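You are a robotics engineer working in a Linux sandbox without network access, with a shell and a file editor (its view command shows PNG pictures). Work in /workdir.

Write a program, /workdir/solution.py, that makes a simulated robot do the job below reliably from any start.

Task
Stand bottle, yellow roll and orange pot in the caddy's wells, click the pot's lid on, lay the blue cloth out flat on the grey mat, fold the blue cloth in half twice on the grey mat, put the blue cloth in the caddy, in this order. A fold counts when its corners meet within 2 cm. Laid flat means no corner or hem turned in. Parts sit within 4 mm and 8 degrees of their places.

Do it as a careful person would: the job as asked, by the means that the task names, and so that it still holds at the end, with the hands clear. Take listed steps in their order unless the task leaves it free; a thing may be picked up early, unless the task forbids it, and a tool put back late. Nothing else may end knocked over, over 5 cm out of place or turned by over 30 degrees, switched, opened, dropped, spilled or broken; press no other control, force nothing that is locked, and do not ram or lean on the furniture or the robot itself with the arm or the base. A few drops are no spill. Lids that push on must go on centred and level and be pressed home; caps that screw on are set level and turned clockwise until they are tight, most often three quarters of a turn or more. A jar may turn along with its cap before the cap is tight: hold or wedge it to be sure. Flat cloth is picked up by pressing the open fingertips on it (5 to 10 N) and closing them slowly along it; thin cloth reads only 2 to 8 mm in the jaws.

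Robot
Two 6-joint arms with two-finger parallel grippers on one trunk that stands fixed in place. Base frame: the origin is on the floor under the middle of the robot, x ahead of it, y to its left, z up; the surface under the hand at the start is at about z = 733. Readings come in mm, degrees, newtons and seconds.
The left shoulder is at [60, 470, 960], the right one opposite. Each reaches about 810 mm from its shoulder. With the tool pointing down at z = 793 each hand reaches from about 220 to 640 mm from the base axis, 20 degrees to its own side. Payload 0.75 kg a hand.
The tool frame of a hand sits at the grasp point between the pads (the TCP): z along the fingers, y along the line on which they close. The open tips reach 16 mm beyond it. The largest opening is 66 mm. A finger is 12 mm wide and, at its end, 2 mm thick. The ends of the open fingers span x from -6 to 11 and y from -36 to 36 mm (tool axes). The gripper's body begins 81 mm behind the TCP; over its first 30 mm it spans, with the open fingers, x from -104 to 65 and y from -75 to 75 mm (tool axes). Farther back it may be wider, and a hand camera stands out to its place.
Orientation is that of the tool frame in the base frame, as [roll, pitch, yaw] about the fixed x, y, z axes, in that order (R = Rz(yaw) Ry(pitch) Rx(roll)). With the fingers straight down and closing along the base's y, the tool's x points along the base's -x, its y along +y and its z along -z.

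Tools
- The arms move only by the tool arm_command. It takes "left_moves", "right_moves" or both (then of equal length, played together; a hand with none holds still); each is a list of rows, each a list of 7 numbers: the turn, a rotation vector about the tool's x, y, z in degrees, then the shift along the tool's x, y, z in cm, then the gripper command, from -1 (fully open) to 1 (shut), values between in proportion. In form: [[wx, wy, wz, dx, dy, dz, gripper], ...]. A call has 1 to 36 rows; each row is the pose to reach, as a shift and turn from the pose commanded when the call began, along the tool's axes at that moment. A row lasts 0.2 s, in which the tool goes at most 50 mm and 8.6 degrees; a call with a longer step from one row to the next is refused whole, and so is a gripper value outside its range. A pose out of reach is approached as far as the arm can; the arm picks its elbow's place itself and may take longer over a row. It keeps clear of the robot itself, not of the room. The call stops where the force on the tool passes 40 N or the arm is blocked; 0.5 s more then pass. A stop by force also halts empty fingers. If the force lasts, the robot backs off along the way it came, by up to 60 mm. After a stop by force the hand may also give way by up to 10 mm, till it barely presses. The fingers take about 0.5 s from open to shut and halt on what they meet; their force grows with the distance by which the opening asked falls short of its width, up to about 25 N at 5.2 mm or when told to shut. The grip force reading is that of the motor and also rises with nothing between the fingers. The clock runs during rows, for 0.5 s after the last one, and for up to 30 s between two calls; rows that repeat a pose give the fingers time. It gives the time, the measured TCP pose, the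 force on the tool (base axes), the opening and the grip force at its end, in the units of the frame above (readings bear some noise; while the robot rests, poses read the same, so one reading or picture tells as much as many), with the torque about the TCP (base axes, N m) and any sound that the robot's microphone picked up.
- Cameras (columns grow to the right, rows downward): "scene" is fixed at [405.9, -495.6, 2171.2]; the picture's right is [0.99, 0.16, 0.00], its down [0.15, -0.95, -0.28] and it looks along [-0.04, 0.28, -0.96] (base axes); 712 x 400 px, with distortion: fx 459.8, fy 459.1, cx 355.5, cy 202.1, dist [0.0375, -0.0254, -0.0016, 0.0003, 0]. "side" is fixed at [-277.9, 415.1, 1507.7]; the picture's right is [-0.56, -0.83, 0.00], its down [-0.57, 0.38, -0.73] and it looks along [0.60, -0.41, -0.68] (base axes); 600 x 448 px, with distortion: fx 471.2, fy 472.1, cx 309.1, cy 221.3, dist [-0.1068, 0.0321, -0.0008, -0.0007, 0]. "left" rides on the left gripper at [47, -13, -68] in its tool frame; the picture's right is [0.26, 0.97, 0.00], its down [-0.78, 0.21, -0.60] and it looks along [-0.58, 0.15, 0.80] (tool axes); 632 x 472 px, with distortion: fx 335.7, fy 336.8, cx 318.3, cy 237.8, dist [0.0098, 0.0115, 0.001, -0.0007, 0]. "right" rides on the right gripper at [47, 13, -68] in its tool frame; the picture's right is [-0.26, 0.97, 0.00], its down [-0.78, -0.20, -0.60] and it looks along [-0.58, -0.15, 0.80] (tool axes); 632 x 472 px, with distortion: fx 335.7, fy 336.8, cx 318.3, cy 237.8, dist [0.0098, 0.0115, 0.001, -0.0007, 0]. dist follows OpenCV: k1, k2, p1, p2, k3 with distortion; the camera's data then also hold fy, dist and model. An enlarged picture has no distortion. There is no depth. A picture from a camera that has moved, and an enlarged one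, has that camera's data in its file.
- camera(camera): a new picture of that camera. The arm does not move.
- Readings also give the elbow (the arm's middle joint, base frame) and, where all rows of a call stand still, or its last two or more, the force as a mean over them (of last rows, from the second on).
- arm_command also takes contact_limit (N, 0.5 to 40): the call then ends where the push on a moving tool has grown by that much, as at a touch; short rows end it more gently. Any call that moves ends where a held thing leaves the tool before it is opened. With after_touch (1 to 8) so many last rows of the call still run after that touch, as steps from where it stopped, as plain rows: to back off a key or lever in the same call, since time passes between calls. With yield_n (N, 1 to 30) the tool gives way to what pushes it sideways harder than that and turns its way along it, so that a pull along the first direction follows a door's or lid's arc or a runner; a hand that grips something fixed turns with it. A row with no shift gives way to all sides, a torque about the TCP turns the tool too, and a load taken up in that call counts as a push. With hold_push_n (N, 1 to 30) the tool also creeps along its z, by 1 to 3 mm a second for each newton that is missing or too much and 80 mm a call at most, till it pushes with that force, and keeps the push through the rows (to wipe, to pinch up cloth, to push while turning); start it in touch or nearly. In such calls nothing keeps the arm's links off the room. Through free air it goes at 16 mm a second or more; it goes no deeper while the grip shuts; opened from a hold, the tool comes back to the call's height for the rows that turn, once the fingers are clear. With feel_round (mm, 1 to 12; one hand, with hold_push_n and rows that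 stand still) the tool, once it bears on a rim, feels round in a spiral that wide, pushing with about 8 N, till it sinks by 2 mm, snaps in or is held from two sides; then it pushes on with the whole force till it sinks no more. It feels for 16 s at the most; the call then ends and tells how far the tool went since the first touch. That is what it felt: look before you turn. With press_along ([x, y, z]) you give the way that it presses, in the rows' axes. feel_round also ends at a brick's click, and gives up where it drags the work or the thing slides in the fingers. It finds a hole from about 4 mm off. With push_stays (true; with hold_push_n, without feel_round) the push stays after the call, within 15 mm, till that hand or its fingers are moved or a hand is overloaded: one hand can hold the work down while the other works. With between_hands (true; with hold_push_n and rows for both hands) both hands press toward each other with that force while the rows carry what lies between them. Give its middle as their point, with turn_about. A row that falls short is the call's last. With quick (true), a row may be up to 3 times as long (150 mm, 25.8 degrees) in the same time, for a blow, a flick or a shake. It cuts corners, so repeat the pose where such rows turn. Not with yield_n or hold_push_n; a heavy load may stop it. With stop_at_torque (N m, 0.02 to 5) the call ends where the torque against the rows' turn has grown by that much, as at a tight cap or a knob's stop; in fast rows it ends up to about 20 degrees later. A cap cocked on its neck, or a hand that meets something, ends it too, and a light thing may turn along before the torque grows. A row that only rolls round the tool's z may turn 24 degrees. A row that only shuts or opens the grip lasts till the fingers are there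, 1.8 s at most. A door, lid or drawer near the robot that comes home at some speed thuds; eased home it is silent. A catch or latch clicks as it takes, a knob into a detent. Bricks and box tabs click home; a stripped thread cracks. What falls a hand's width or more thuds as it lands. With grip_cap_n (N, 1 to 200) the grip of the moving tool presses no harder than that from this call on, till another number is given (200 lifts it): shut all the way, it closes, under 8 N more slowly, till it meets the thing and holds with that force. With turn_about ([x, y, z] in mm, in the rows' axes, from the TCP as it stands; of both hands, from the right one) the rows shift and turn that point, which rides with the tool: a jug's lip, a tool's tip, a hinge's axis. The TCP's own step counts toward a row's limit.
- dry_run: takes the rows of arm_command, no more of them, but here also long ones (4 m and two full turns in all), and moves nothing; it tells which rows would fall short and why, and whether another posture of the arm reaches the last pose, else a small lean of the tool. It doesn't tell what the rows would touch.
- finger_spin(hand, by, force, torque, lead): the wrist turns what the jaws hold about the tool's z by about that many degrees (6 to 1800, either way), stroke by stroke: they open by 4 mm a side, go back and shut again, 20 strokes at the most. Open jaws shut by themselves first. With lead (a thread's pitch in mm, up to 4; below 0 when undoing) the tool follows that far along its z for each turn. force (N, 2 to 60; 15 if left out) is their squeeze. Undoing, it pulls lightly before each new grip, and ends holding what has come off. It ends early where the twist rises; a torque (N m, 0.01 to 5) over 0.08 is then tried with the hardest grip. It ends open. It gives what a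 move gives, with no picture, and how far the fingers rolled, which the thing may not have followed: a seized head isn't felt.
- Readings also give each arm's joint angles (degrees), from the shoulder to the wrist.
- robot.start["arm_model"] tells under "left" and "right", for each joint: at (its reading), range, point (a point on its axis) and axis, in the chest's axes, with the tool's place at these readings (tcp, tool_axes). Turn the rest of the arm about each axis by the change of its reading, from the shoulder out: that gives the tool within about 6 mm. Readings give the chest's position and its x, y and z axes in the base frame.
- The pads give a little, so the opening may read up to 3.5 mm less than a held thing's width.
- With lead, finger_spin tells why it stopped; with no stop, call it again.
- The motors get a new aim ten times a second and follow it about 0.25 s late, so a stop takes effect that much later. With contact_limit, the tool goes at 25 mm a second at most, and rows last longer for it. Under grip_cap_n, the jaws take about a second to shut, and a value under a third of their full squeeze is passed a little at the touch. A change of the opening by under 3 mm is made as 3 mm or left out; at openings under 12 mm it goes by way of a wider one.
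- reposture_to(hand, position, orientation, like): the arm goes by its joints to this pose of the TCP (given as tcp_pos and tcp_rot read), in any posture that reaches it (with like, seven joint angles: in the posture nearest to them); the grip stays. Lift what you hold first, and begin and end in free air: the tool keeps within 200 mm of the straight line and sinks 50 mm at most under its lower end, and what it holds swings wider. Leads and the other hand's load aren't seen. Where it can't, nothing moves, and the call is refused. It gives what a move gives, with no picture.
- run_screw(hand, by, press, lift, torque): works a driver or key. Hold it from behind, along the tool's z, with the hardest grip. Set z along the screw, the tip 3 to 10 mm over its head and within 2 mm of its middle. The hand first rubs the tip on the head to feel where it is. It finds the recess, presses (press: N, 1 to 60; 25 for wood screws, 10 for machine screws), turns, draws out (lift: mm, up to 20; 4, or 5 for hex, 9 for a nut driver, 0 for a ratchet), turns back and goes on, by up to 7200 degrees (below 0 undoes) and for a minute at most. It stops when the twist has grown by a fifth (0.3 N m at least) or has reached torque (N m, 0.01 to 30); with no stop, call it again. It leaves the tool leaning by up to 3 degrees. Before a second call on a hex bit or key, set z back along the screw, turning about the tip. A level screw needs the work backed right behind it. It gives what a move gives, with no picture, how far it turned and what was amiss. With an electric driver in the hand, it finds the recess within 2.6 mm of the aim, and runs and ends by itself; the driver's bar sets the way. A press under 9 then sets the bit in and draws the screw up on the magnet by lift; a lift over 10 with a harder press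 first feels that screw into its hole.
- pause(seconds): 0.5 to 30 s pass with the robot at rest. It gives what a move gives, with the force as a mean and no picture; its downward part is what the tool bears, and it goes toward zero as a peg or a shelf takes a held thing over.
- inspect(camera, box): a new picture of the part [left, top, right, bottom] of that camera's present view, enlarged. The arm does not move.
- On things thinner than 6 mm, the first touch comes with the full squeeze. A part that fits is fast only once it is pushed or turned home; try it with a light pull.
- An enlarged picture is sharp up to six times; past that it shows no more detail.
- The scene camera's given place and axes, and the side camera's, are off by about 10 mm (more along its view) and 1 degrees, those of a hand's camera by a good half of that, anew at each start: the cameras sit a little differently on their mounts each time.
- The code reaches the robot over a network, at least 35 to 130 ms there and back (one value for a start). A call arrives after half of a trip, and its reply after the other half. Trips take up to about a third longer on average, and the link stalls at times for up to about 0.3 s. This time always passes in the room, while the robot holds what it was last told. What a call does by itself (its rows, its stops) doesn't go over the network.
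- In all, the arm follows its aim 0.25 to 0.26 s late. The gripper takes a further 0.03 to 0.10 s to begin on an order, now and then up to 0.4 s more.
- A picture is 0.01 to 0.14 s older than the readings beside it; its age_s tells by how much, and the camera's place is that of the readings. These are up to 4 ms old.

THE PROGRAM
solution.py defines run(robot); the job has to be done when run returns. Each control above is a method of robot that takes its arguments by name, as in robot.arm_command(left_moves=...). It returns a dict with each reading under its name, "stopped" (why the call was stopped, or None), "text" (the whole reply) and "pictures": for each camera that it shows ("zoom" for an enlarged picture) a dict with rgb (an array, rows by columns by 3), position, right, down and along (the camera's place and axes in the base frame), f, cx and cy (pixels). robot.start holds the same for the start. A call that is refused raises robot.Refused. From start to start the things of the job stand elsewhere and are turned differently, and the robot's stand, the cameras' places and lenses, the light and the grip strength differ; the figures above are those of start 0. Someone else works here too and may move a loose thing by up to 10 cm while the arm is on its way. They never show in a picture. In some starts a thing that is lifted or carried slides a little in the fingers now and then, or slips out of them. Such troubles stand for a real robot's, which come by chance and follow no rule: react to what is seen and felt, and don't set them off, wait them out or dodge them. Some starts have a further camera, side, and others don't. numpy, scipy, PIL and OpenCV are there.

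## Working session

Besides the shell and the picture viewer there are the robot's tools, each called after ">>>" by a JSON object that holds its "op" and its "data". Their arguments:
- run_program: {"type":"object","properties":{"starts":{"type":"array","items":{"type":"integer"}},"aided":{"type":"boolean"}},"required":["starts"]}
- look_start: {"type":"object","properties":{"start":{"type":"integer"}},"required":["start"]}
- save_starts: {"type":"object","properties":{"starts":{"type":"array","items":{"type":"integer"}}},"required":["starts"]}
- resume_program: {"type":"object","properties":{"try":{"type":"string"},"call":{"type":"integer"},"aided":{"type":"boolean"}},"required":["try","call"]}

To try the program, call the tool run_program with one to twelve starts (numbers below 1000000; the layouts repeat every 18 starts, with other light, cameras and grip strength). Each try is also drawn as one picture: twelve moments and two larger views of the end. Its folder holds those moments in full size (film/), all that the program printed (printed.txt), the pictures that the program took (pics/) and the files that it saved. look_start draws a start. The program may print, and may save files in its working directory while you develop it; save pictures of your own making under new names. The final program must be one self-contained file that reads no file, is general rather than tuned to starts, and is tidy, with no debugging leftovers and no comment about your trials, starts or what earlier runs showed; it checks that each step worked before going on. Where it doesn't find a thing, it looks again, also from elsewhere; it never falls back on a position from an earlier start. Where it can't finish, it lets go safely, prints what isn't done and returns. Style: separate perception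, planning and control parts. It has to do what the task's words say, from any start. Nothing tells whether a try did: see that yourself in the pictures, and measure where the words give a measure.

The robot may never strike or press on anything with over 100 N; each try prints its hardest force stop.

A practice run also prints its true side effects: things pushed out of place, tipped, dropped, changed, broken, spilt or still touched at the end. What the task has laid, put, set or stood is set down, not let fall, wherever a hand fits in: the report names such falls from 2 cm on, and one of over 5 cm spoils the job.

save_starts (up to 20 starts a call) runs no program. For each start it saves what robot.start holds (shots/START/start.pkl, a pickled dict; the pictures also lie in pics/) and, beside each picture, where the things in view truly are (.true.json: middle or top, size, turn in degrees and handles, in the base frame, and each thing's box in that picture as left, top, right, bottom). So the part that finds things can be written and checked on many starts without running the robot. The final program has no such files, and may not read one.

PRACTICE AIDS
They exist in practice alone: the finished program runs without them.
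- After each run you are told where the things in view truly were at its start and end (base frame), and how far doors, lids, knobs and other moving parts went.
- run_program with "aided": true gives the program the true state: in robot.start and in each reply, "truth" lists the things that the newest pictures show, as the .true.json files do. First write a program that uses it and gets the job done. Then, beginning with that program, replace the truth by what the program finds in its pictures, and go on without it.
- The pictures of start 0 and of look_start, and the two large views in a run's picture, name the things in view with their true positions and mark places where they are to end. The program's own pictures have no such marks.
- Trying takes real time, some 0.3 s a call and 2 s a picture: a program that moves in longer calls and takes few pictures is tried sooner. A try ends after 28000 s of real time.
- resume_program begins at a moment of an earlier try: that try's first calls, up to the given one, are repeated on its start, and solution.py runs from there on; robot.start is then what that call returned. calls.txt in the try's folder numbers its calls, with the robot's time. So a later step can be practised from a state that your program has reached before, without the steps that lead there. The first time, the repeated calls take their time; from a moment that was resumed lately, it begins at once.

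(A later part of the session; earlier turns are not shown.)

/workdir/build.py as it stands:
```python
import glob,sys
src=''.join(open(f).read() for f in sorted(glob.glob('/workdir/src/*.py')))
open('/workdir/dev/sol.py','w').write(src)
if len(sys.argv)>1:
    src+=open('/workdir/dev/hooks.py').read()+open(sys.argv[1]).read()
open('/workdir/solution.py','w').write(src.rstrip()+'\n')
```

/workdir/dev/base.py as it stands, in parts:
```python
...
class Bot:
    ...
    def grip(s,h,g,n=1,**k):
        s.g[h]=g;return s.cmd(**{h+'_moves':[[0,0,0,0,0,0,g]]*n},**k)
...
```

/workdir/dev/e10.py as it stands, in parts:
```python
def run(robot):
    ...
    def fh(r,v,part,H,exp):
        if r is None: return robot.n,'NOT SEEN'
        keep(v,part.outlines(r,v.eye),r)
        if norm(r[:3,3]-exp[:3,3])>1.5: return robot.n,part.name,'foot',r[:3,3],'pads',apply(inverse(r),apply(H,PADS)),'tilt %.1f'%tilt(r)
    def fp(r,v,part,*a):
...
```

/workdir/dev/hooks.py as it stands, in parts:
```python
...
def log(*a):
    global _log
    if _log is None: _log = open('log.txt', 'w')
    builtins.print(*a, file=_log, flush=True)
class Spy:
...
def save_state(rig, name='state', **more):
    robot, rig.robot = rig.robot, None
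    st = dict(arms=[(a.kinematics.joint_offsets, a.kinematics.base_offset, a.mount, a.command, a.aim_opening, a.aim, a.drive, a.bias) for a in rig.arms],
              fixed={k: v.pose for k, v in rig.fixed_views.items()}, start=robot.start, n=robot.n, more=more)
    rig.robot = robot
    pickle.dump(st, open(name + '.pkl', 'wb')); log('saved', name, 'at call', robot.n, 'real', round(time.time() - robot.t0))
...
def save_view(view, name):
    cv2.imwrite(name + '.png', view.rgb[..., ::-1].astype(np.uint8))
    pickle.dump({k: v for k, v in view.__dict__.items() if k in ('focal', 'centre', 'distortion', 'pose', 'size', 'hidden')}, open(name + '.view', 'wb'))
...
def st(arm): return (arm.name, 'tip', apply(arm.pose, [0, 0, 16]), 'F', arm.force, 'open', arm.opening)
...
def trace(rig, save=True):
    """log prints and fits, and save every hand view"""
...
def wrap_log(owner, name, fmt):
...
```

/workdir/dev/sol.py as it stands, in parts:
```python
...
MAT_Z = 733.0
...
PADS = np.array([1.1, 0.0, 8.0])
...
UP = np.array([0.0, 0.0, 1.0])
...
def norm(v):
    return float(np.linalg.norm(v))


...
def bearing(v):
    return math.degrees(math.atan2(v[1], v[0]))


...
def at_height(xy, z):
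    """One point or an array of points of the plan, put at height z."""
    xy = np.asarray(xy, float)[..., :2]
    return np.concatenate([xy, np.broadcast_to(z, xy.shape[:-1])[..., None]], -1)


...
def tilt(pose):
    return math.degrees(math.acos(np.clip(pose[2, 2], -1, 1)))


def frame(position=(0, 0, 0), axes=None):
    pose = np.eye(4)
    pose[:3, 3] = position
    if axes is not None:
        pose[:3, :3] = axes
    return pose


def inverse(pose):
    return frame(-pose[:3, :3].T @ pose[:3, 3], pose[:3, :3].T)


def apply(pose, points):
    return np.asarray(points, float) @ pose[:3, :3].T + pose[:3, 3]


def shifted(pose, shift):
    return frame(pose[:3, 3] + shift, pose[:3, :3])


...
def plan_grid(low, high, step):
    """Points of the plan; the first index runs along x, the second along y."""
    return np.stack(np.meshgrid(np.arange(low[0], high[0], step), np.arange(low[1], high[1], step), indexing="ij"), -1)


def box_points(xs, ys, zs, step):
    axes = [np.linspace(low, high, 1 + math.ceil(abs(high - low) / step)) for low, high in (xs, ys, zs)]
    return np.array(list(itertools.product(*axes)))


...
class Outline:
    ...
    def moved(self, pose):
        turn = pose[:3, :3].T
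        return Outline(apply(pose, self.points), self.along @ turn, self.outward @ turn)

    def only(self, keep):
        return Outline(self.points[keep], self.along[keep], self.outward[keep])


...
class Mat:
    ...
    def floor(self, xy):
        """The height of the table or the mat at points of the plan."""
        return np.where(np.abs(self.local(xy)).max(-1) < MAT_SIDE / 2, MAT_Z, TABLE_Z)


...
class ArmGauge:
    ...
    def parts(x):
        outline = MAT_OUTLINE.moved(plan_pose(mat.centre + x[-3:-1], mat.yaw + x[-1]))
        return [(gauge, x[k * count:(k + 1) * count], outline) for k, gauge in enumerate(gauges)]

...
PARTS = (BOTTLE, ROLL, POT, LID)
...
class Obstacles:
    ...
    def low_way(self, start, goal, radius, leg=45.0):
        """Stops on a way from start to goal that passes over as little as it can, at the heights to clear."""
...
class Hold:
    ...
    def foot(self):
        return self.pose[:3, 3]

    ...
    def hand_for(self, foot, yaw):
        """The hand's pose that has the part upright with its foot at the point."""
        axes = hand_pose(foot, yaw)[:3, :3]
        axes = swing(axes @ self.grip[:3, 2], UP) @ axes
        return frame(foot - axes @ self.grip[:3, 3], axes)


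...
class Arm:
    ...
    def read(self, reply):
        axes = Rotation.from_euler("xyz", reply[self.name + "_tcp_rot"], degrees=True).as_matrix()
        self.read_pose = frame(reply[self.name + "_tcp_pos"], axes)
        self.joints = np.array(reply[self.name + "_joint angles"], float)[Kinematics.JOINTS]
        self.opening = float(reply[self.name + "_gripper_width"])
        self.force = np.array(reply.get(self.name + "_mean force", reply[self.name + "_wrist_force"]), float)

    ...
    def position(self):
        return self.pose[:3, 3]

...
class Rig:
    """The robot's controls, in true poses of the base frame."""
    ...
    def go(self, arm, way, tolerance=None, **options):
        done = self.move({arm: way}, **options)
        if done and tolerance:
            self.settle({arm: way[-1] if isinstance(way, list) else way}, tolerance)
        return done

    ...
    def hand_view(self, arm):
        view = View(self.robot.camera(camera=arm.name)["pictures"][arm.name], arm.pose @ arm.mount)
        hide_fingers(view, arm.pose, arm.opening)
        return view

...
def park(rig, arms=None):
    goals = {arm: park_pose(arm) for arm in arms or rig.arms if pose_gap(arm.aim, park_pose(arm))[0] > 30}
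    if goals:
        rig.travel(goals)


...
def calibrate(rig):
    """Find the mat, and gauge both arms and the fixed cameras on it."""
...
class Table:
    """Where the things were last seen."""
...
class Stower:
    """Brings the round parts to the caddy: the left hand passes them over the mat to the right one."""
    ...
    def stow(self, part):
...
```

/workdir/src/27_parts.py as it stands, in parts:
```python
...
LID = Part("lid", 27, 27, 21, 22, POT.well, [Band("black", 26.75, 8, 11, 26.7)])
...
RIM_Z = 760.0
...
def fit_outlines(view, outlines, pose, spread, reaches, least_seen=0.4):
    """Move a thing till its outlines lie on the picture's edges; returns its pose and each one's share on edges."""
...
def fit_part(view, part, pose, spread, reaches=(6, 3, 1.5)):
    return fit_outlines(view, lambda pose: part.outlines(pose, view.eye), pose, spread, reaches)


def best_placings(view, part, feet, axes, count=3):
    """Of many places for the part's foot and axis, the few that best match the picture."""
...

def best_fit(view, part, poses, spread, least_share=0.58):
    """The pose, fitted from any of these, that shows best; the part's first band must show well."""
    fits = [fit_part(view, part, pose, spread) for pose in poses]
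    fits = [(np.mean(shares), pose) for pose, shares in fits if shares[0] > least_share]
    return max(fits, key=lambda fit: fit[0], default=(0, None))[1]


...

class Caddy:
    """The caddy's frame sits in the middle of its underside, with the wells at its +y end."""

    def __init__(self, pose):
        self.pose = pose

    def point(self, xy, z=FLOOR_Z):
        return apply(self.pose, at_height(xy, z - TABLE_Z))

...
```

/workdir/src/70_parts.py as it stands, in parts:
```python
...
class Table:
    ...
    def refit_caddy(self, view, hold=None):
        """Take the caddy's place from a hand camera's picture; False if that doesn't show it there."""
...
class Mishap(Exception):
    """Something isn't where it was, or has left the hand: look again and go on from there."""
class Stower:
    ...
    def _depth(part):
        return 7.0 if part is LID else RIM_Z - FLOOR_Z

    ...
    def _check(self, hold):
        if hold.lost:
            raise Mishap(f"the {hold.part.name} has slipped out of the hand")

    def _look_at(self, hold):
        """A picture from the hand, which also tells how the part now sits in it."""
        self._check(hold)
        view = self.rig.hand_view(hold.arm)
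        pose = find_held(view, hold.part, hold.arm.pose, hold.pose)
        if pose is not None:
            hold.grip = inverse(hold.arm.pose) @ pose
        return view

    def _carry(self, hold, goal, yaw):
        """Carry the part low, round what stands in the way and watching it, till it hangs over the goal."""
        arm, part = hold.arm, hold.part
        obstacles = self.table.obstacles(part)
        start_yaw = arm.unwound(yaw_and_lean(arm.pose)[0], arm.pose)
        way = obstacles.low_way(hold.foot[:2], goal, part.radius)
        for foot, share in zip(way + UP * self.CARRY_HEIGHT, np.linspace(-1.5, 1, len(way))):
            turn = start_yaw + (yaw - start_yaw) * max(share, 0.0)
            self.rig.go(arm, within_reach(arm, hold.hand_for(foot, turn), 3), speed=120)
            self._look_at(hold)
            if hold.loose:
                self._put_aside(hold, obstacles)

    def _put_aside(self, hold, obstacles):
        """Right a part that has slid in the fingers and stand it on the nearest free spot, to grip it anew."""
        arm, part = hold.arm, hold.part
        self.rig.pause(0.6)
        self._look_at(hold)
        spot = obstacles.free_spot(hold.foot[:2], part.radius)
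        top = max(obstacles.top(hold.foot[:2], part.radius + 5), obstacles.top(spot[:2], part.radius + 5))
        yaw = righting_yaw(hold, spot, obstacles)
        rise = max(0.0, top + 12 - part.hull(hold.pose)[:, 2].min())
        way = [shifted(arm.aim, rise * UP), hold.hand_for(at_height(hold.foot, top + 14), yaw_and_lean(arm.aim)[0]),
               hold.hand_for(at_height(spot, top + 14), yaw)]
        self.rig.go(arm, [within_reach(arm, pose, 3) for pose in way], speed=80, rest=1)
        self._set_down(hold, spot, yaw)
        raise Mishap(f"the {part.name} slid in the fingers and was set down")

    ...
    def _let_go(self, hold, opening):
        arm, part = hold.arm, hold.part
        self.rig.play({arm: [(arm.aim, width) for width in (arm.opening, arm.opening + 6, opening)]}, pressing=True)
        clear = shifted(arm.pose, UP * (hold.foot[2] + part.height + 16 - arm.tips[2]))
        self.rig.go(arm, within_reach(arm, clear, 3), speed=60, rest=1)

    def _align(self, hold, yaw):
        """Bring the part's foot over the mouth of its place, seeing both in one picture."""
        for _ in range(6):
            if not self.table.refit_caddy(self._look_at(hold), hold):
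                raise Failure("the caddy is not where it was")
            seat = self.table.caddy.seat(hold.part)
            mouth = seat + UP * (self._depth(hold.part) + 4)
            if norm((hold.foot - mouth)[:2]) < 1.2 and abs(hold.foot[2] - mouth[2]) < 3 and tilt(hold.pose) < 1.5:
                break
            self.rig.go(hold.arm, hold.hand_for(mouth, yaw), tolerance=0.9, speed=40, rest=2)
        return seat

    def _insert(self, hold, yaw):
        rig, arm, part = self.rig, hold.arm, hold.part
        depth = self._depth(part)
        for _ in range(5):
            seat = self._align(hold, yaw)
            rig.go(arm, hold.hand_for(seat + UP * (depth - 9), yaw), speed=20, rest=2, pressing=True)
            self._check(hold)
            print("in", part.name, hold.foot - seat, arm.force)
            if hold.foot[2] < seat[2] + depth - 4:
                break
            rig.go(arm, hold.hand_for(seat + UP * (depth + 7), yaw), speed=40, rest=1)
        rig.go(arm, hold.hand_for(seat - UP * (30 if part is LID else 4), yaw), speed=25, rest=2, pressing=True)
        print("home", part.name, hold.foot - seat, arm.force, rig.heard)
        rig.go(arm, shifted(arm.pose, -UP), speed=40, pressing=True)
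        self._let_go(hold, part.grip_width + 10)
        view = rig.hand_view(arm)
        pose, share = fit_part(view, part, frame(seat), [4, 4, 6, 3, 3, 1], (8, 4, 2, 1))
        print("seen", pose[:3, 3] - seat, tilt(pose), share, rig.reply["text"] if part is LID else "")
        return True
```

View /workdir/pics/m.png

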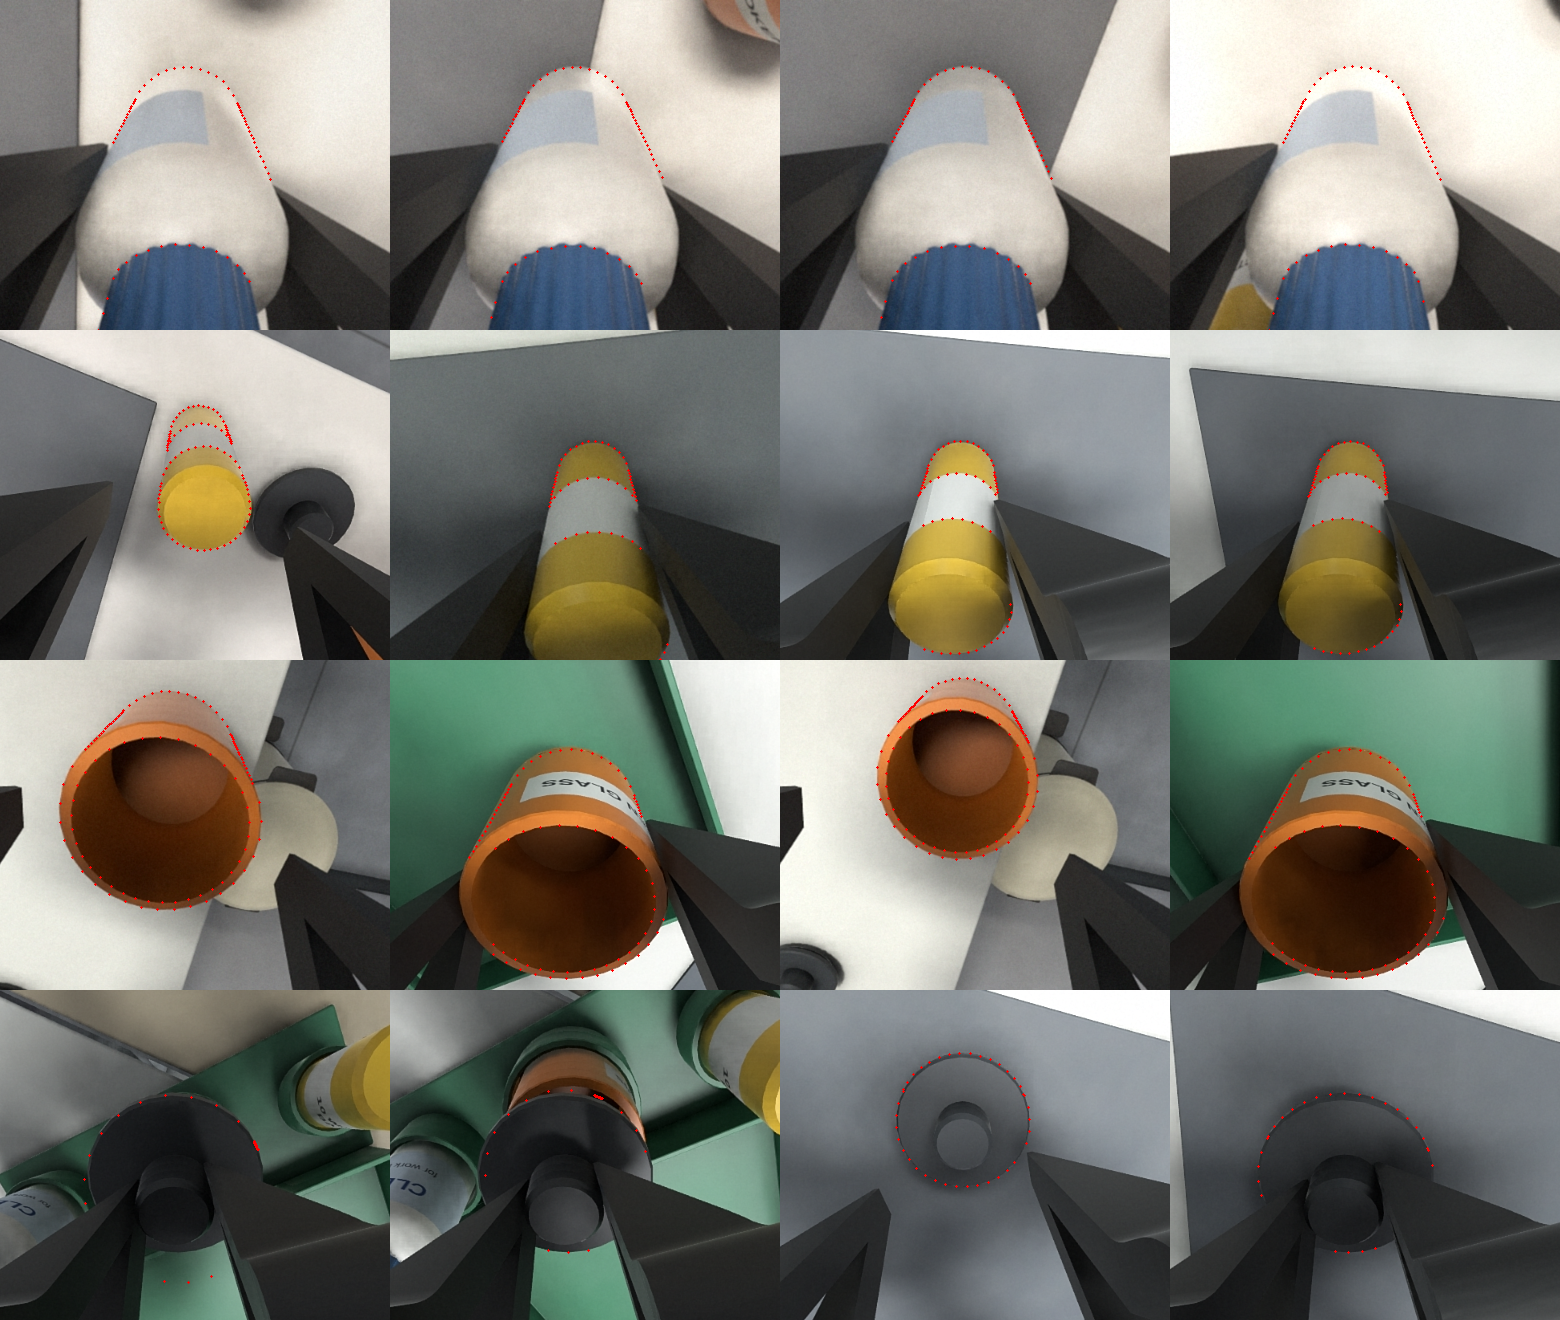

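```bash
cd /workdir && python3 - <<'E'
p='src/27_parts.py';s=open(p).read()
a=s.index('def best_fit(');b=s.index('class Caddy:')
s=s[:a]+'''def best_fit(view, part, poses, spread):
    """How well the best of the fits from these poses shows, from 0 to 1, and its pose."""
    fits = [fit_part(view, part, pose, spread) for pose in poses]
    return max([(np.average(shares, weights=[2, 1][:len(shares)]), pose) for pose, shares in fits],
               key=lambda fit: fit[0], default=(0, None))


def find_part(view, part, low, high, floor):
    """The pose of the part, standing within a box of the plan on ground of height floor(points); or None."""
    places = plan_grid(low, high, 2.5).reshape(-1, 2)
    feet = at_height(places, floor(places))
    placings = best_placings(view, part, feet, np.tile(UP, (len(feet), 1)))
    share, pose = best_fit(view, part, placings, [8, 8, 0.6, 0.2, 0.2, 1])
    return frame(pose[:3, 3]) if share > 0.55 else None


def find_held(view, part, hand, expected):
    """The pose of a part between the fingers, where it may have slid and swung; None if it doesn't show."""
    spread = [0.5, 0.5, 1.5, 0.1, 0.1, 1] if part is LID else [2, 2, 3, 2, 2, 1]
    share, pose = best_fit(view, part, expected, spread)
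    if share < 0.72 and part is not LID:
        swings, heights, offsets = box_points((-80, 80), (part.grip_height - 12, part.height + 12), (-12, 12), 3).T
        axes = -np.stack([np.sin(np.radians(swings)), 0 * swings, np.cos(np.radians(swings))], 1)
        feet = PADS - heights[:, None] * axes + offsets[:, None] * np.cross(axes, [0, 1, 0])
        other = best_fit(view, part, best_placings(view, part, apply(hand, feet), axes @ hand[:3, :3].T, 8), spread)
        if other[0] > share + 0.15:
            share, pose = other
    return pose if share > 0.6 else None


def find_seated(view, part, seat):
    """The pose of a part in its place in the caddy, by what shows of it above the well; or None."""
    def outlines(pose):
        shapes = [(colour, shape.only(shape.points[:, 2] > RIM_Z + 8 - seat[2]))
                  for colour, shape in part.outlines(pose, view.eye)]
        return [(colour, shape) for colour, shape in shapes if len(shape.points) > 10]
    pose, shares = fit_outlines(view, outlines, frame(seat), [3, 3, 6, 0.3, 0.3, 1], (8, 4, 2, 1.5))
    return pose if np.mean(shares) > 0.55 else None


'''+s[b:]
open(p,'w').write(s)

p='src/70_parts.py';s=open(p).read()
s=s.replace("pose = find_held(view, hold.part, hold.arm.pose, hold.pose)","pose = find_held(view, hold.part, hold.arm.pose, [hold.arm.pose @ hold.first_grip, hold.pose])")
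s=s.replace("""            self._look_at(hold)
            if hold.loose:
                self._put_aside(hold, obstacles)
""","""            view = self._look_at(hold)
            if hold.loose:
                self._put_aside(hold, "slid in the fingers")
            if goal[2] > MAT_Z and norm(foot[:2] - goal[:2]) < 150:
                unseen = 0 if self.table.refit_caddy(view, hold) else unseen + 1
                if unseen > 2:
                    self._put_aside(hold, "did not find the caddy where it was")
""").replace("""        way = obstacles.low_way(hold.foot[:2], goal, part.radius)
""","""        way, unseen = obstacles.low_way(hold.foot[:2], goal, part.radius), 0
""")
s=s.replace('''    def _put_aside(self, hold, obstacles):
        """Right a part that has slid in the fingers and stand it on the nearest free spot, to grip it anew."""
        arm, part = hold.arm, hold.part
''','''    def _put_aside(self, hold, trouble):
        """Right the part and stand it on the nearest free spot, to look round and grip it anew."""
        arm, part = hold.arm, hold.part
        obstacles = self.table.obstacles(part)
''').replace('''raise Mishap(f"the {part.name} slid in the fingers and was set down")''','''raise Mishap(f"the {part.name} {trouble} and was set down")''')
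a=s.index('    def _align(')
s=s[:a]+'''    def _align(self, hold, yaw):
        """Bring the part's foot over the mouth of its place, seeing both in one picture."""
        for _ in range(3):
            mouth = self.table.caddy.seat(hold.part) + UP * (self._depth(hold.part) + 5)
            if norm((hold.foot - mouth)[:2]) < 1.5 and abs(hold.foot[2] - mouth[2]) < 2.5 and tilt(hold.pose) < 1.5:
                break
            self.rig.go(hold.arm, hold.hand_for(mouth, yaw), tolerance=1.2, speed=40, rest=1)
            self.table.refit_caddy(self._look_at(hold), hold)
            if hold.loose:
                self._put_aside(hold, "slid in the fingers")

    def _feed(self, hold, yaw):
        """Lower the part by small steps, steering against its drift; whether it has gone into the mouth."""
        seat, depth, lead = self.table.caddy.seat(hold.part), self._depth(hold.part), np.zeros(3)
        for below in (-2, 0, 2, 4, 6, 8, 10):
            self.rig.go(hold.arm, hold.hand_for(seat + lead + UP * (depth - below), yaw), speed=20, rest=1, pressing=True)
            self._check(hold)
            print('feed', below, hold.foot - seat - UP * depth, hold.arm.force)
            if hold.foot[2] < seat[2] + depth - (2.5 if hold.part is LID else 6):
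                return True
            lead[:2] += 0.7 * (seat - hold.foot)[:2]
        return False

    def _press_home(self, hold):
        """Push the part straight down; whether it has come to its seat, the lid with a click."""
        rig, arm, seat = self.rig, hold.arm, self.table.caddy.seat(hold.part)
        home, rig.heard = shifted(arm.aim, UP * (seat[2] - apply(arm.aim, hold.grip[:3, 3])[2])), ""
        for beyond in (12, 24, 36, 46) if hold.part is LID else (4, 10):
            free = rig.go(arm, shifted(home, -beyond * UP), speed=25, rest=2, pressing=True)
            print('press', beyond, hold.foot - seat, arm.force, rig.heard)
            done = "click" in rig.heard if hold.part is LID else hold.foot[2] < seat[2] + 2.5
            if done or not free:
                break
        rig.go(arm, shifted(home, UP * (arm.position[2] - home[2, 3] - 1)), speed=50, pressing=True)
        return done

    def _insert(self, hold, yaw):
        rig, arm, part = self.rig, hold.arm, hold.part
        for _ in range(6):
            self._align(hold, yaw)
            if self._feed(hold, yaw) and self._press_home(hold):
                self._let_go(hold, part.grip_width + 10)
                view = rig.hand_view(arm)
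                seat = self.table.caddy.seat(part)
                pose = find_seated(view, part, seat)
                print("seen", None if pose is None else pose[:3, 3] - seat)
                return True
            above = self.table.caddy.seat(part)[2] + self._depth(part) + 10
            rig.go(arm, shifted(arm.aim, UP * (above - apply(arm.aim, hold.grip[:3, 3])[2])), speed=40, rest=1)
            self.table.refit_caddy(self._look_at(hold), hold)
        self._put_aside(hold, "would not go in")
'''
open(p,'w').write(s)
p='dev/e10.py';s=open(p).read()
s=s.replace("if norm(r[:3,3]-exp[:3,3])>1.5","if norm(r[:3,3]-exp[1][:3,3])>1.5")
open(p,'w').write(s)
E
python3 build.py; sed -n 1,200p dev/t1.py | head -40
```

```text
from util import *
import time
ims=[]
def overlay(v,shapes,pose,im=None):
    im=v.rgb.copy() if im is None else im
    for c,s in shapes: draw(im,v.project(apply(pose,s.points)),(255,0,0) if c!='green' else (255,0,255),1)
    return im
for d in('runs/005_start1/','runs/005_start5/','runs/005_start8/'):
    t=pickle.load(open(d+'truth.pkl','rb'));mat=Mat(*pickle.load(open(d+'state.pkl','rb'))['more']['mat'])
    W=mat.pose@inverse(plan_pose(t['grey mat_top']['top'],0))
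    for n,p in zip(('small cleaner bottle','bag roll','shard pot','shard pot lid'),PARTS):
        v=load_view(d+'z_scene_'+p.name);t0=time.time();P=find_part(v,p,(230,100),(700,520),lambda x:730.)
        if P is None: print(d,p.name,'none');continue
        print(d,p.name,(P[:3,3]-apply(W,t[n]['centre']))[:2],P[2,3].round(1),np.round(fit_part(v,p,P,[8,8,.7,.3,.3,1])[1],2).tolist(),round(time.time()-t0,2))
        c=v.project(P[:3,3]+UP*p.height/2).astype(int);ims.append(np.pad(overlay(v,p.outlines(P,v.eye),P),((150,150),(150,150),(0,0)))[c[1]+25:c[1]+275,c[0]+25:c[0]+275])
    v=load_view(d+'z_scene_caddy');t0=time.time();c=find_caddy(v,(200,-600),(750,-100))
    print('caddy',(c.pose[:3,3]-apply(W,t['caddy']['centre']))[:2],c.pose[2,3],bearing(c.pose[:2,0])-t['caddy']['yaw']-mat.yaw,c.fitted(v)[1],time.time()-t0)
    ims.append(cv2.resize(overlay(v,c.outlines(c.pose,v.eye),c.pose),None,fx=.62,fy=.62,interpolation=cv2.INTER_AREA)[:,60:-60])
out('m',ims,5)
```

```bash
cd /workdir && cat > dev/e10.py <<'E'
def rigid(robot,rig,mat):
    trace(rig);F=[];Z=[]
    def keep(v,shapes,pose):
        F.append((robot.n,[(c,s.moved(pose).points) for c,s in shapes]));pickle.dump(F,open('fits.pkl','wb'))
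    def fh(r,v,part,H,exp):
        if r is None: return robot.n,'NOT SEEN'
        keep(v,part.outlines(r,v.eye),r)
        if norm(r[:3,3]-exp[1][:3,3])>1.5: return robot.n,part.name,'foot',r[:3,3],'pads',apply(inverse(r),apply(H,PADS)),'tilt %.1f'%tilt(r)
    def fp(r,v,part,*a):
        if v.focal[0]<400:
            if r is None: return robot.n,'NOT SEEN'
            keep(v,part.outlines(r,v.eye),r);return robot.n,part.name,r[:3,3]
    def fc(r,c,v,*a):
        if v.focal[0]<400:
            keep(v,c.outlines(r[0].pose,v.eye),r[0].pose);return robot.n,r[0].pose[:3,3],'%.1f %.2f'%(bearing(r[0].pose[:2,0]),r[1])
    def zv(r,t,zone,cam):
        save_view(r,'z%03d'%robot.n);Z.append((robot.n,zone,cam,robot.truth,[p.name for p in t.stowed]));pickle.dump(Z,open('zones.pkl','wb'))
    def sv(r,t,w): return robot.n,{p.name:P[:2,3].round().tolist() for p,P in t.parts.items()},t.caddy.pose[:2,3]
    wrap_log(None,'find_held',fh);wrap_log(None,'find_part',fp);wrap_log(Caddy,'fitted',fc);wrap_log(Table,'zone_view',zv);wrap_log(Table,'survey',sv)
    table=Table(rig,mat);st=Stower(rig,table)
    try:
        for p in PARTS:
            st.stow(p);log(p.name,'done',robot.n,round(time.time()-robot.t0))
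    except Failure as e: log('FAIL',e)
    park(rig);save_state(rig,'stowed',mat=(mat.centre,mat.yaw),caddy=table.caddy.pose)
def run(robot):
    robot=Spy(robot);rig=Rig(robot);mat=calibrate(rig);save_state(rig,mat=(mat.centre,mat.yaw));rigid(robot,rig,mat)
E
python3 build.py dev/e10.py
```

```text
(no output)
```

>>> {"op": "run_program", "data": {"starts": [0,2,4,5,6,7], "aided": true}}

```text
start 0: the program ran to its end; ended at 462 s after 413 calls; force stops 0; side effects: none; picture: runs/021_start0/film.png
truly, at the start (base frame, mm): caddy middle [440.0, -356.0, 745.0], turned -39.0 degrees; small cleaner bottle middle [367.0, 453.0, 782.0], turned 39.0 degrees; bag roll middle [440.0, 281.0, 772.0], turned -80.0 degrees; shard pot middle [304.0, 262.0, 760.0], turned 79.0 degrees; shard pot lid middle [317.0, 370.0, 743.0], turned 5.0 degrees; blue cloth middle [590.0, 281.0, 747.0], its own corners [[586.0, 360.0, 731.0], [590.0, 276.0, 731.0], [605.0, 131.0, 734.0], [511.0, 255.0, 731.0]], 25% lying open; grey mat top [425.0, 29.0, 733.0], turned -90.0 degrees; caddy top [418.0, -383.0, 734.0], turned -39.0 degrees
truly, at the end (base frame, mm): caddy middle [440.0, -356.0, 745.0], turned -39.0 degrees; small cleaner bottle middle [444.0, -235.0, 786.0], turned -77.0 degrees; bag roll middle [540.0, -225.0, 772.0], turned -154.0 degrees; shard pot middle [304.0, 262.0, 760.0], turned 79.0 degrees; shard pot lid middle [317.0, 370.0, 743.0], turned 5.0 degrees; blue cloth middle [590.0, 281.0, 747.0], its own corners [[586.0, 360.0, 731.0], [590.0, 276.0, 731.0], [605.0, 131.0, 734.0], [511.0, 255.0, 731.0]], 25% lying open; grey mat top [425.0, 29.0, 733.0], turned -90.0 degrees; caddy top [418.0, -384.0, 734.0], turned -39.0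 degrees; blue tablet carton middle [218.0, -555.0, 738.0], turned 3.0 degrees

start 2: the program ran to its end; ended at 491 s after 477 calls; force stops 8, the hardest at 61 N; side effects: none; picture: runs/021_start2/film.png
truly, at the start (base frame, mm): caddy middle [476.0, -285.0, 745.0], turned 93.0 degrees; small cleaner bottle middle [351.0, 305.0, 782.0], turned 11.0 degrees; bag roll middle [495.0, 275.0, 772.0], turned 150.0 degrees; shard pot middle [299.0, 460.0, 760.0], turned 9.0 degrees; shard pot lid middle [477.0, 379.0, 743.0], turned 96.0 degrees; blue cloth middle [643.0, 373.0, 747.0], its own corners [[682.0, 446.0, 731.0], [636.0, 381.0, 731.0], [554.0, 298.0, 731.0], [687.0, 349.0, 731.0]], 20% lying open; grey mat top [475.0, 29.0, 733.0], turned -90.0 degrees; caddy top [511.0, -283.0, 734.0], turned 93.0 degrees
truly, at the end (base frame, mm): caddy middle [382.0, -270.0, 745.0], turned 97.0 degrees; small cleaner bottle middle [294.0, -352.0, 786.0], turned 55.0 degrees; bag roll middle [277.0, -205.0, 776.0], turned 87.0 degrees; shard pot middle [284.0, -275.0, 764.0], turned -48.0 degrees; shard pot lid middle [284.0, -275.0, 801.0], turned 87.0 degrees; blue cloth middle [643.0, 373.0, 747.0], its own corners [[682.0, 446.0, 731.0], [636.0, 381.0, 731.0], [554.0, 298.0, 731.0], [687.0, 349.0, 731.0]], 20% lying open; grey mat top [475.0, 29.0, 733.0], turned -90.0 degrees; caddy top [417.0, -266.0, 734.0], turned 97.0 degrees; green tablet carton middle [128.0, -555.0, 738.0], turned -2.0 degrees
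truly, parts that move: white order box left back ear turns from 90 (shut) to 0 (open) degrees: 0 at the start, 0 to 0 on the way, 0 at the end; white order box left lid wing turns from 90 (shut) to 0 (open) degrees: 0 at the start, 0 to 0 on the way, 0 at the end; white order box left side turns from 90 (shut) to 0 (open) degrees: 0 at the start, 0 to 0 on the way, 0 at the end; white order box left front ear turns from 90 (shut) to 0 (open) degrees: -0 at the start, -0 to -0 on the way, -0 at the end; white order box lid turns from 90 (shut) to 0 (open) degrees: -0 at the start, -0 to -0 on the way, -0 at the end; white order box back wall turns from 90 (shut) to 0 (open) degrees: -0 at the start, -0 to -0 on the way, -0 at the end

start 4: the program ran to its end; ended at 453 s after 473 calls; force stops 8, the hardest at 55 N; side effects: none; picture: runs/021_start4/film.png
truly, at the start (base frame, mm): caddy middle [445.0, -422.0, 745.0], turned 124.0 degrees; small cleaner bottle middle [378.0, 152.0, 782.0], turned -74.0 degrees; bag roll middle [413.0, 332.0, 772.0], turned -99.0 degrees; shard pot middle [305.0, 357.0, 760.0], turned 19.0 degrees; shard pot lid middle [272.0, 180.0, 743.0], turned -93.0 degrees; blue cloth middle [563.0, 232.0, 749.0], its own corners [[578.0, 329.0, 731.0], [577.0, 237.0, 731.0], [502.0, 91.0, 734.0], [646.0, 225.0, 732.0]], 27% lying open; grey mat top [425.0, -71.0, 733.0], turned -90.0 degrees; caddy top [474.0, -402.0, 734.0], turned 124.0 degrees
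truly, at the end (base frame, mm): caddy middle [382.0, -354.0, 745.0], turned 90.0 degrees; small cleaner bottle middle [284.0, -425.0, 786.0], turned -31.0 degrees; bag roll middle [284.0, -277.0, 776.0], turned -150.0 degrees; shard pot middle [283.0, -348.0, 764.0], turned -13.0 degrees; shard pot lid middle [283.0, -348.0, 801.0], turned -78.0 degrees; blue cloth middle [563.0, 232.0, 749.0], its own corners [[578.0, 329.0, 731.0], [577.0, 237.0, 731.0], [502.0, 91.0, 734.0], [646.0, 225.0, 732.0]], 27% lying open; grey mat top [425.0, -71.0, 733.0], turned -90.0 degrees; caddy top [417.0, -354.0, 734.0], turned 90.0 degrees
truly, parts that move: white order box left back ear turns from 90 (shut) to 0 (open) degrees: 0 at the start, 0 to 0 on the way, 0 at the end; white order box left lid wing turns from 90 (shut) to 0 (open) degrees: 0 at the start, 0 to 0 on the way, 0 at the end; white order box left side turns from 90 (shut) to 0 (open) degrees: 0 at the start, 0 to 0 on the way, 0 at the end; white order box left front ear turns from 90 (shut) to 0 (open) degrees: -0 at the start, -0 to -0 on the way, -0 at the end; white order box lid turns from 90 (shut) to 0 (open) degrees: -0 at the start, -0 to -0 on the way, -0 at the end; white order box lid flap turns from 90 (shut) to 0 (open) degrees: 0 at the start, 0 to 0 on the way, 0 at the end

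start 5: the program ran to its end; ended at 524 s after 520 calls; force stops 10, the hardest at 48 N; side effects: none; picture: runs/021_start5/film.png
truly, at the start (base frame, mm): caddy middle [443.0, -340.0, 745.0], turned -152.0 degrees; small cleaner bottle middle [368.0, 323.0, 782.0], turned 13.0 degrees; bag roll middle [274.0, 260.0, 772.0], turned -113.0 degrees; shard pot middle [482.0, 295.0, 760.0], turned 32.0 degrees; shard pot lid middle [417.0, 432.0, 743.0], turned 141.0 degrees; blue cloth middle [603.0, 363.0, 748.0], its own corners [[628.0, 449.0, 731.0], [596.0, 362.0, 731.0], [563.0, 220.0, 731.0], [533.0, 391.0, 733.0]], 24% lying open; grey mat top [475.0, 29.0, 733.0], turned -90.0 degrees; caddy top [426.0, -309.0, 734.0], turned -152.0 degrees
truly, at the end (base frame, mm): caddy middle [529.0, -291.0, 745.0], turned -106.0 degrees; small cleaner bottle middle [643.0, -249.0, 786.0], turned -171.0 degrees; bag roll middle [602.0, -392.0, 776.0], turned -19.0 degrees; shard pot middle [619.0, -314.0, 779.0], turned 42.0 degrees; shard pot lid middle [613.0, -298.0, 811.0], turned -142.0 degrees; blue cloth middle [603.0, 363.0, 748.0], its own corners [[628.0, 449.0, 731.0], [596.0, 362.0, 731.0], [563.0, 220.0, 731.0], [533.0, 391.0, 733.0]], 24% lying open; grey mat top [475.0, 29.0, 733.0], turned -90.0 degrees; caddy top [495.0, -281.0, 734.0], turned -106.0 degrees; green tablet carton middle [128.0, -555.0, 738.0], turned -2.0 degrees
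truly, parts that move: white order box left lid wing turns from 90 (shut) to 0 (open) degrees: 0 at the start, 0 to 0 on the way, 0 at the end; white order box left back ear turns from 90 (shut) to 0 (open) degrees: 0 at the start, 0 to 0 on the way, 0 at the end; white order box lid flap turns from 90 (shut) to 0 (open) degrees: 0 at the start, 0 to 0 on the way, 0 at the end; white order box lid turns from 90 (shut) to 0 (open) degrees: -0 at the start, -0 to -0 on the way, -0 at the end; white order box left side turns from 90 (shut) to 0 (open) degrees: 0 at the start, 0 to 0 on the way, 0 at the end; white order box back wall turns from 90 (shut) to 0 (open) degrees: -0 at the start, -0 to -0 on the way, -0 at the end

start 6: the program ran to its end; ended at 476 s after 488 calls; force stops 6, the hardest at 46 N; side effects: none; picture: runs/021_start6/film.png
truly, at the start (base frame, mm): caddy middle [488.0, -302.0, 745.0], turned 7.0 degrees; small cleaner bottle middle [296.0, 445.0, 782.0], turned 167.0 degrees; bag roll middle [469.0, 248.0, 772.0], turned -91.0 degrees; shard pot middle [319.0, 368.0, 760.0], turned -128.0 degrees; shard pot lid middle [351.0, 276.0, 743.0], turned 54.0 degrees; blue cloth middle [628.0, 352.0, 748.0], its own corners [[654.0, 428.0, 731.0], [614.0, 365.0, 731.0], [560.0, 223.0, 731.0], [575.0, 404.0, 733.0]], 27% lying open; grey mat top [475.0, 29.0, 733.0], turned -90.0 degrees; caddy top [492.0, -337.0, 734.0], turned 7.0 degrees
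truly, at the end (base frame, mm): caddy middle [473.0, -297.0, 745.0], turned -1.0 degrees; small cleaner bottle middle [403.0, -198.0, 786.0], turned 132.0 degrees; bag roll middle [552.0, -199.0, 776.0], turned 86.0 degrees; shard pot middle [529.0, -66.0, 759.0], turned -109.0 degrees; shard pot lid middle [494.0, -54.0, 760.0], turned -111.0 degrees; blue cloth middle [628.0, 352.0, 748.0], its own corners [[654.0, 428.0, 731.0], [614.0, 365.0, 731.0], [560.0, 223.0, 731.0], [575.0, 404.0, 733.0]], 27% lying open; grey mat top [475.0, 29.0, 733.0], turned -90.0 degrees; caddy top [472.0, -332.0, 734.0], turned -1.0 degrees; blue tablet carton middle [268.0, -555.0, 738.0], turned 3.0 degrees

start 7: the program ran to its end; ended at 433 s after 460 calls; force stops 8, the hardest at 60 N; side effects: none; picture: runs/021_start7/film.png
truly, at the start (base frame, mm): caddy middle [450.0, -379.0, 745.0], turned 107.0 degrees; small cleaner bottle middle [422.0, 279.0, 782.0], turned -87.0 degrees; bag roll middle [489.0, 310.0, 772.0], turned -141.0 degrees; shard pot middle [323.0, 382.0, 760.0], turned -32.0 degrees; shard pot lid middle [498.0, 399.0, 743.0], turned -86.0 degrees; blue cloth middle [613.0, 394.0, 746.0], its own corners [[612.0, 476.0, 731.0], [639.0, 412.0, 731.0], [619.0, 249.0, 731.0], [534.0, 389.0, 731.0]], 25% lying open; grey mat top [475.0, 29.0, 733.0], turned -90.0 degrees; caddy top [483.0, -369.0, 734.0], turned 107.0 degrees
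truly, at the end (base frame, mm): caddy middle [378.0, -290.0, 745.0], turned 81.0 degrees; small cleaner bottle middle [270.0, -345.0, 786.0], turned -59.0 degrees; bag roll middle [294.0, -198.0, 776.0], turned 149.0 degrees; shard pot middle [282.0, -268.0, 764.0], turned -70.0 degrees; shard pot lid middle [282.0, -268.0, 801.0], turned -91.0 degrees; blue cloth middle [613.0, 394.0, 746.0], its own corners [[612.0, 476.0, 731.0], [639.0, 412.0, 731.0], [619.0, 249.0, 731.0], [534.0, 389.0, 731.0]], 25% lying open; grey mat top [475.0, 29.0, 733.0], turned -90.0 degrees; caddy top [412.0, -296.0, 734.0], turned 81.0 degrees
truly, parts that move: white order box left back ear turns from 90 (shut) to 0 (open) degrees: 0 at the start, 0 to 0 on the way, 0 at the end; white order box left lid wing turns from 90 (shut) to 0 (open) degrees: 0 at the start, 0 to 0 on the way, 0 at the end; white order box left side turns from 90 (shut) to 0 (open) degrees: 0 at the start, 0 to 0 on the way, 0 at the end; white order box left front ear turns from 90 (shut) to 0 (open) degrees: -0 at the start, -0 to -0 on the way, -0 at the end; white order box back wall turns from 90 (shut) to 0 (open) degrees: -0 at the start, -0 to -0 on the way, -0 at the end; white order box lid turns from 90 (shut) to 0 (open) degrees: -0 at the start, -0 to -0 on the way, -0 at the end; white order box lid flap turns from 90 (shut) to 0 (open) degrees: 0 at the start, 0 to 0 on the way, 0 at the end
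```

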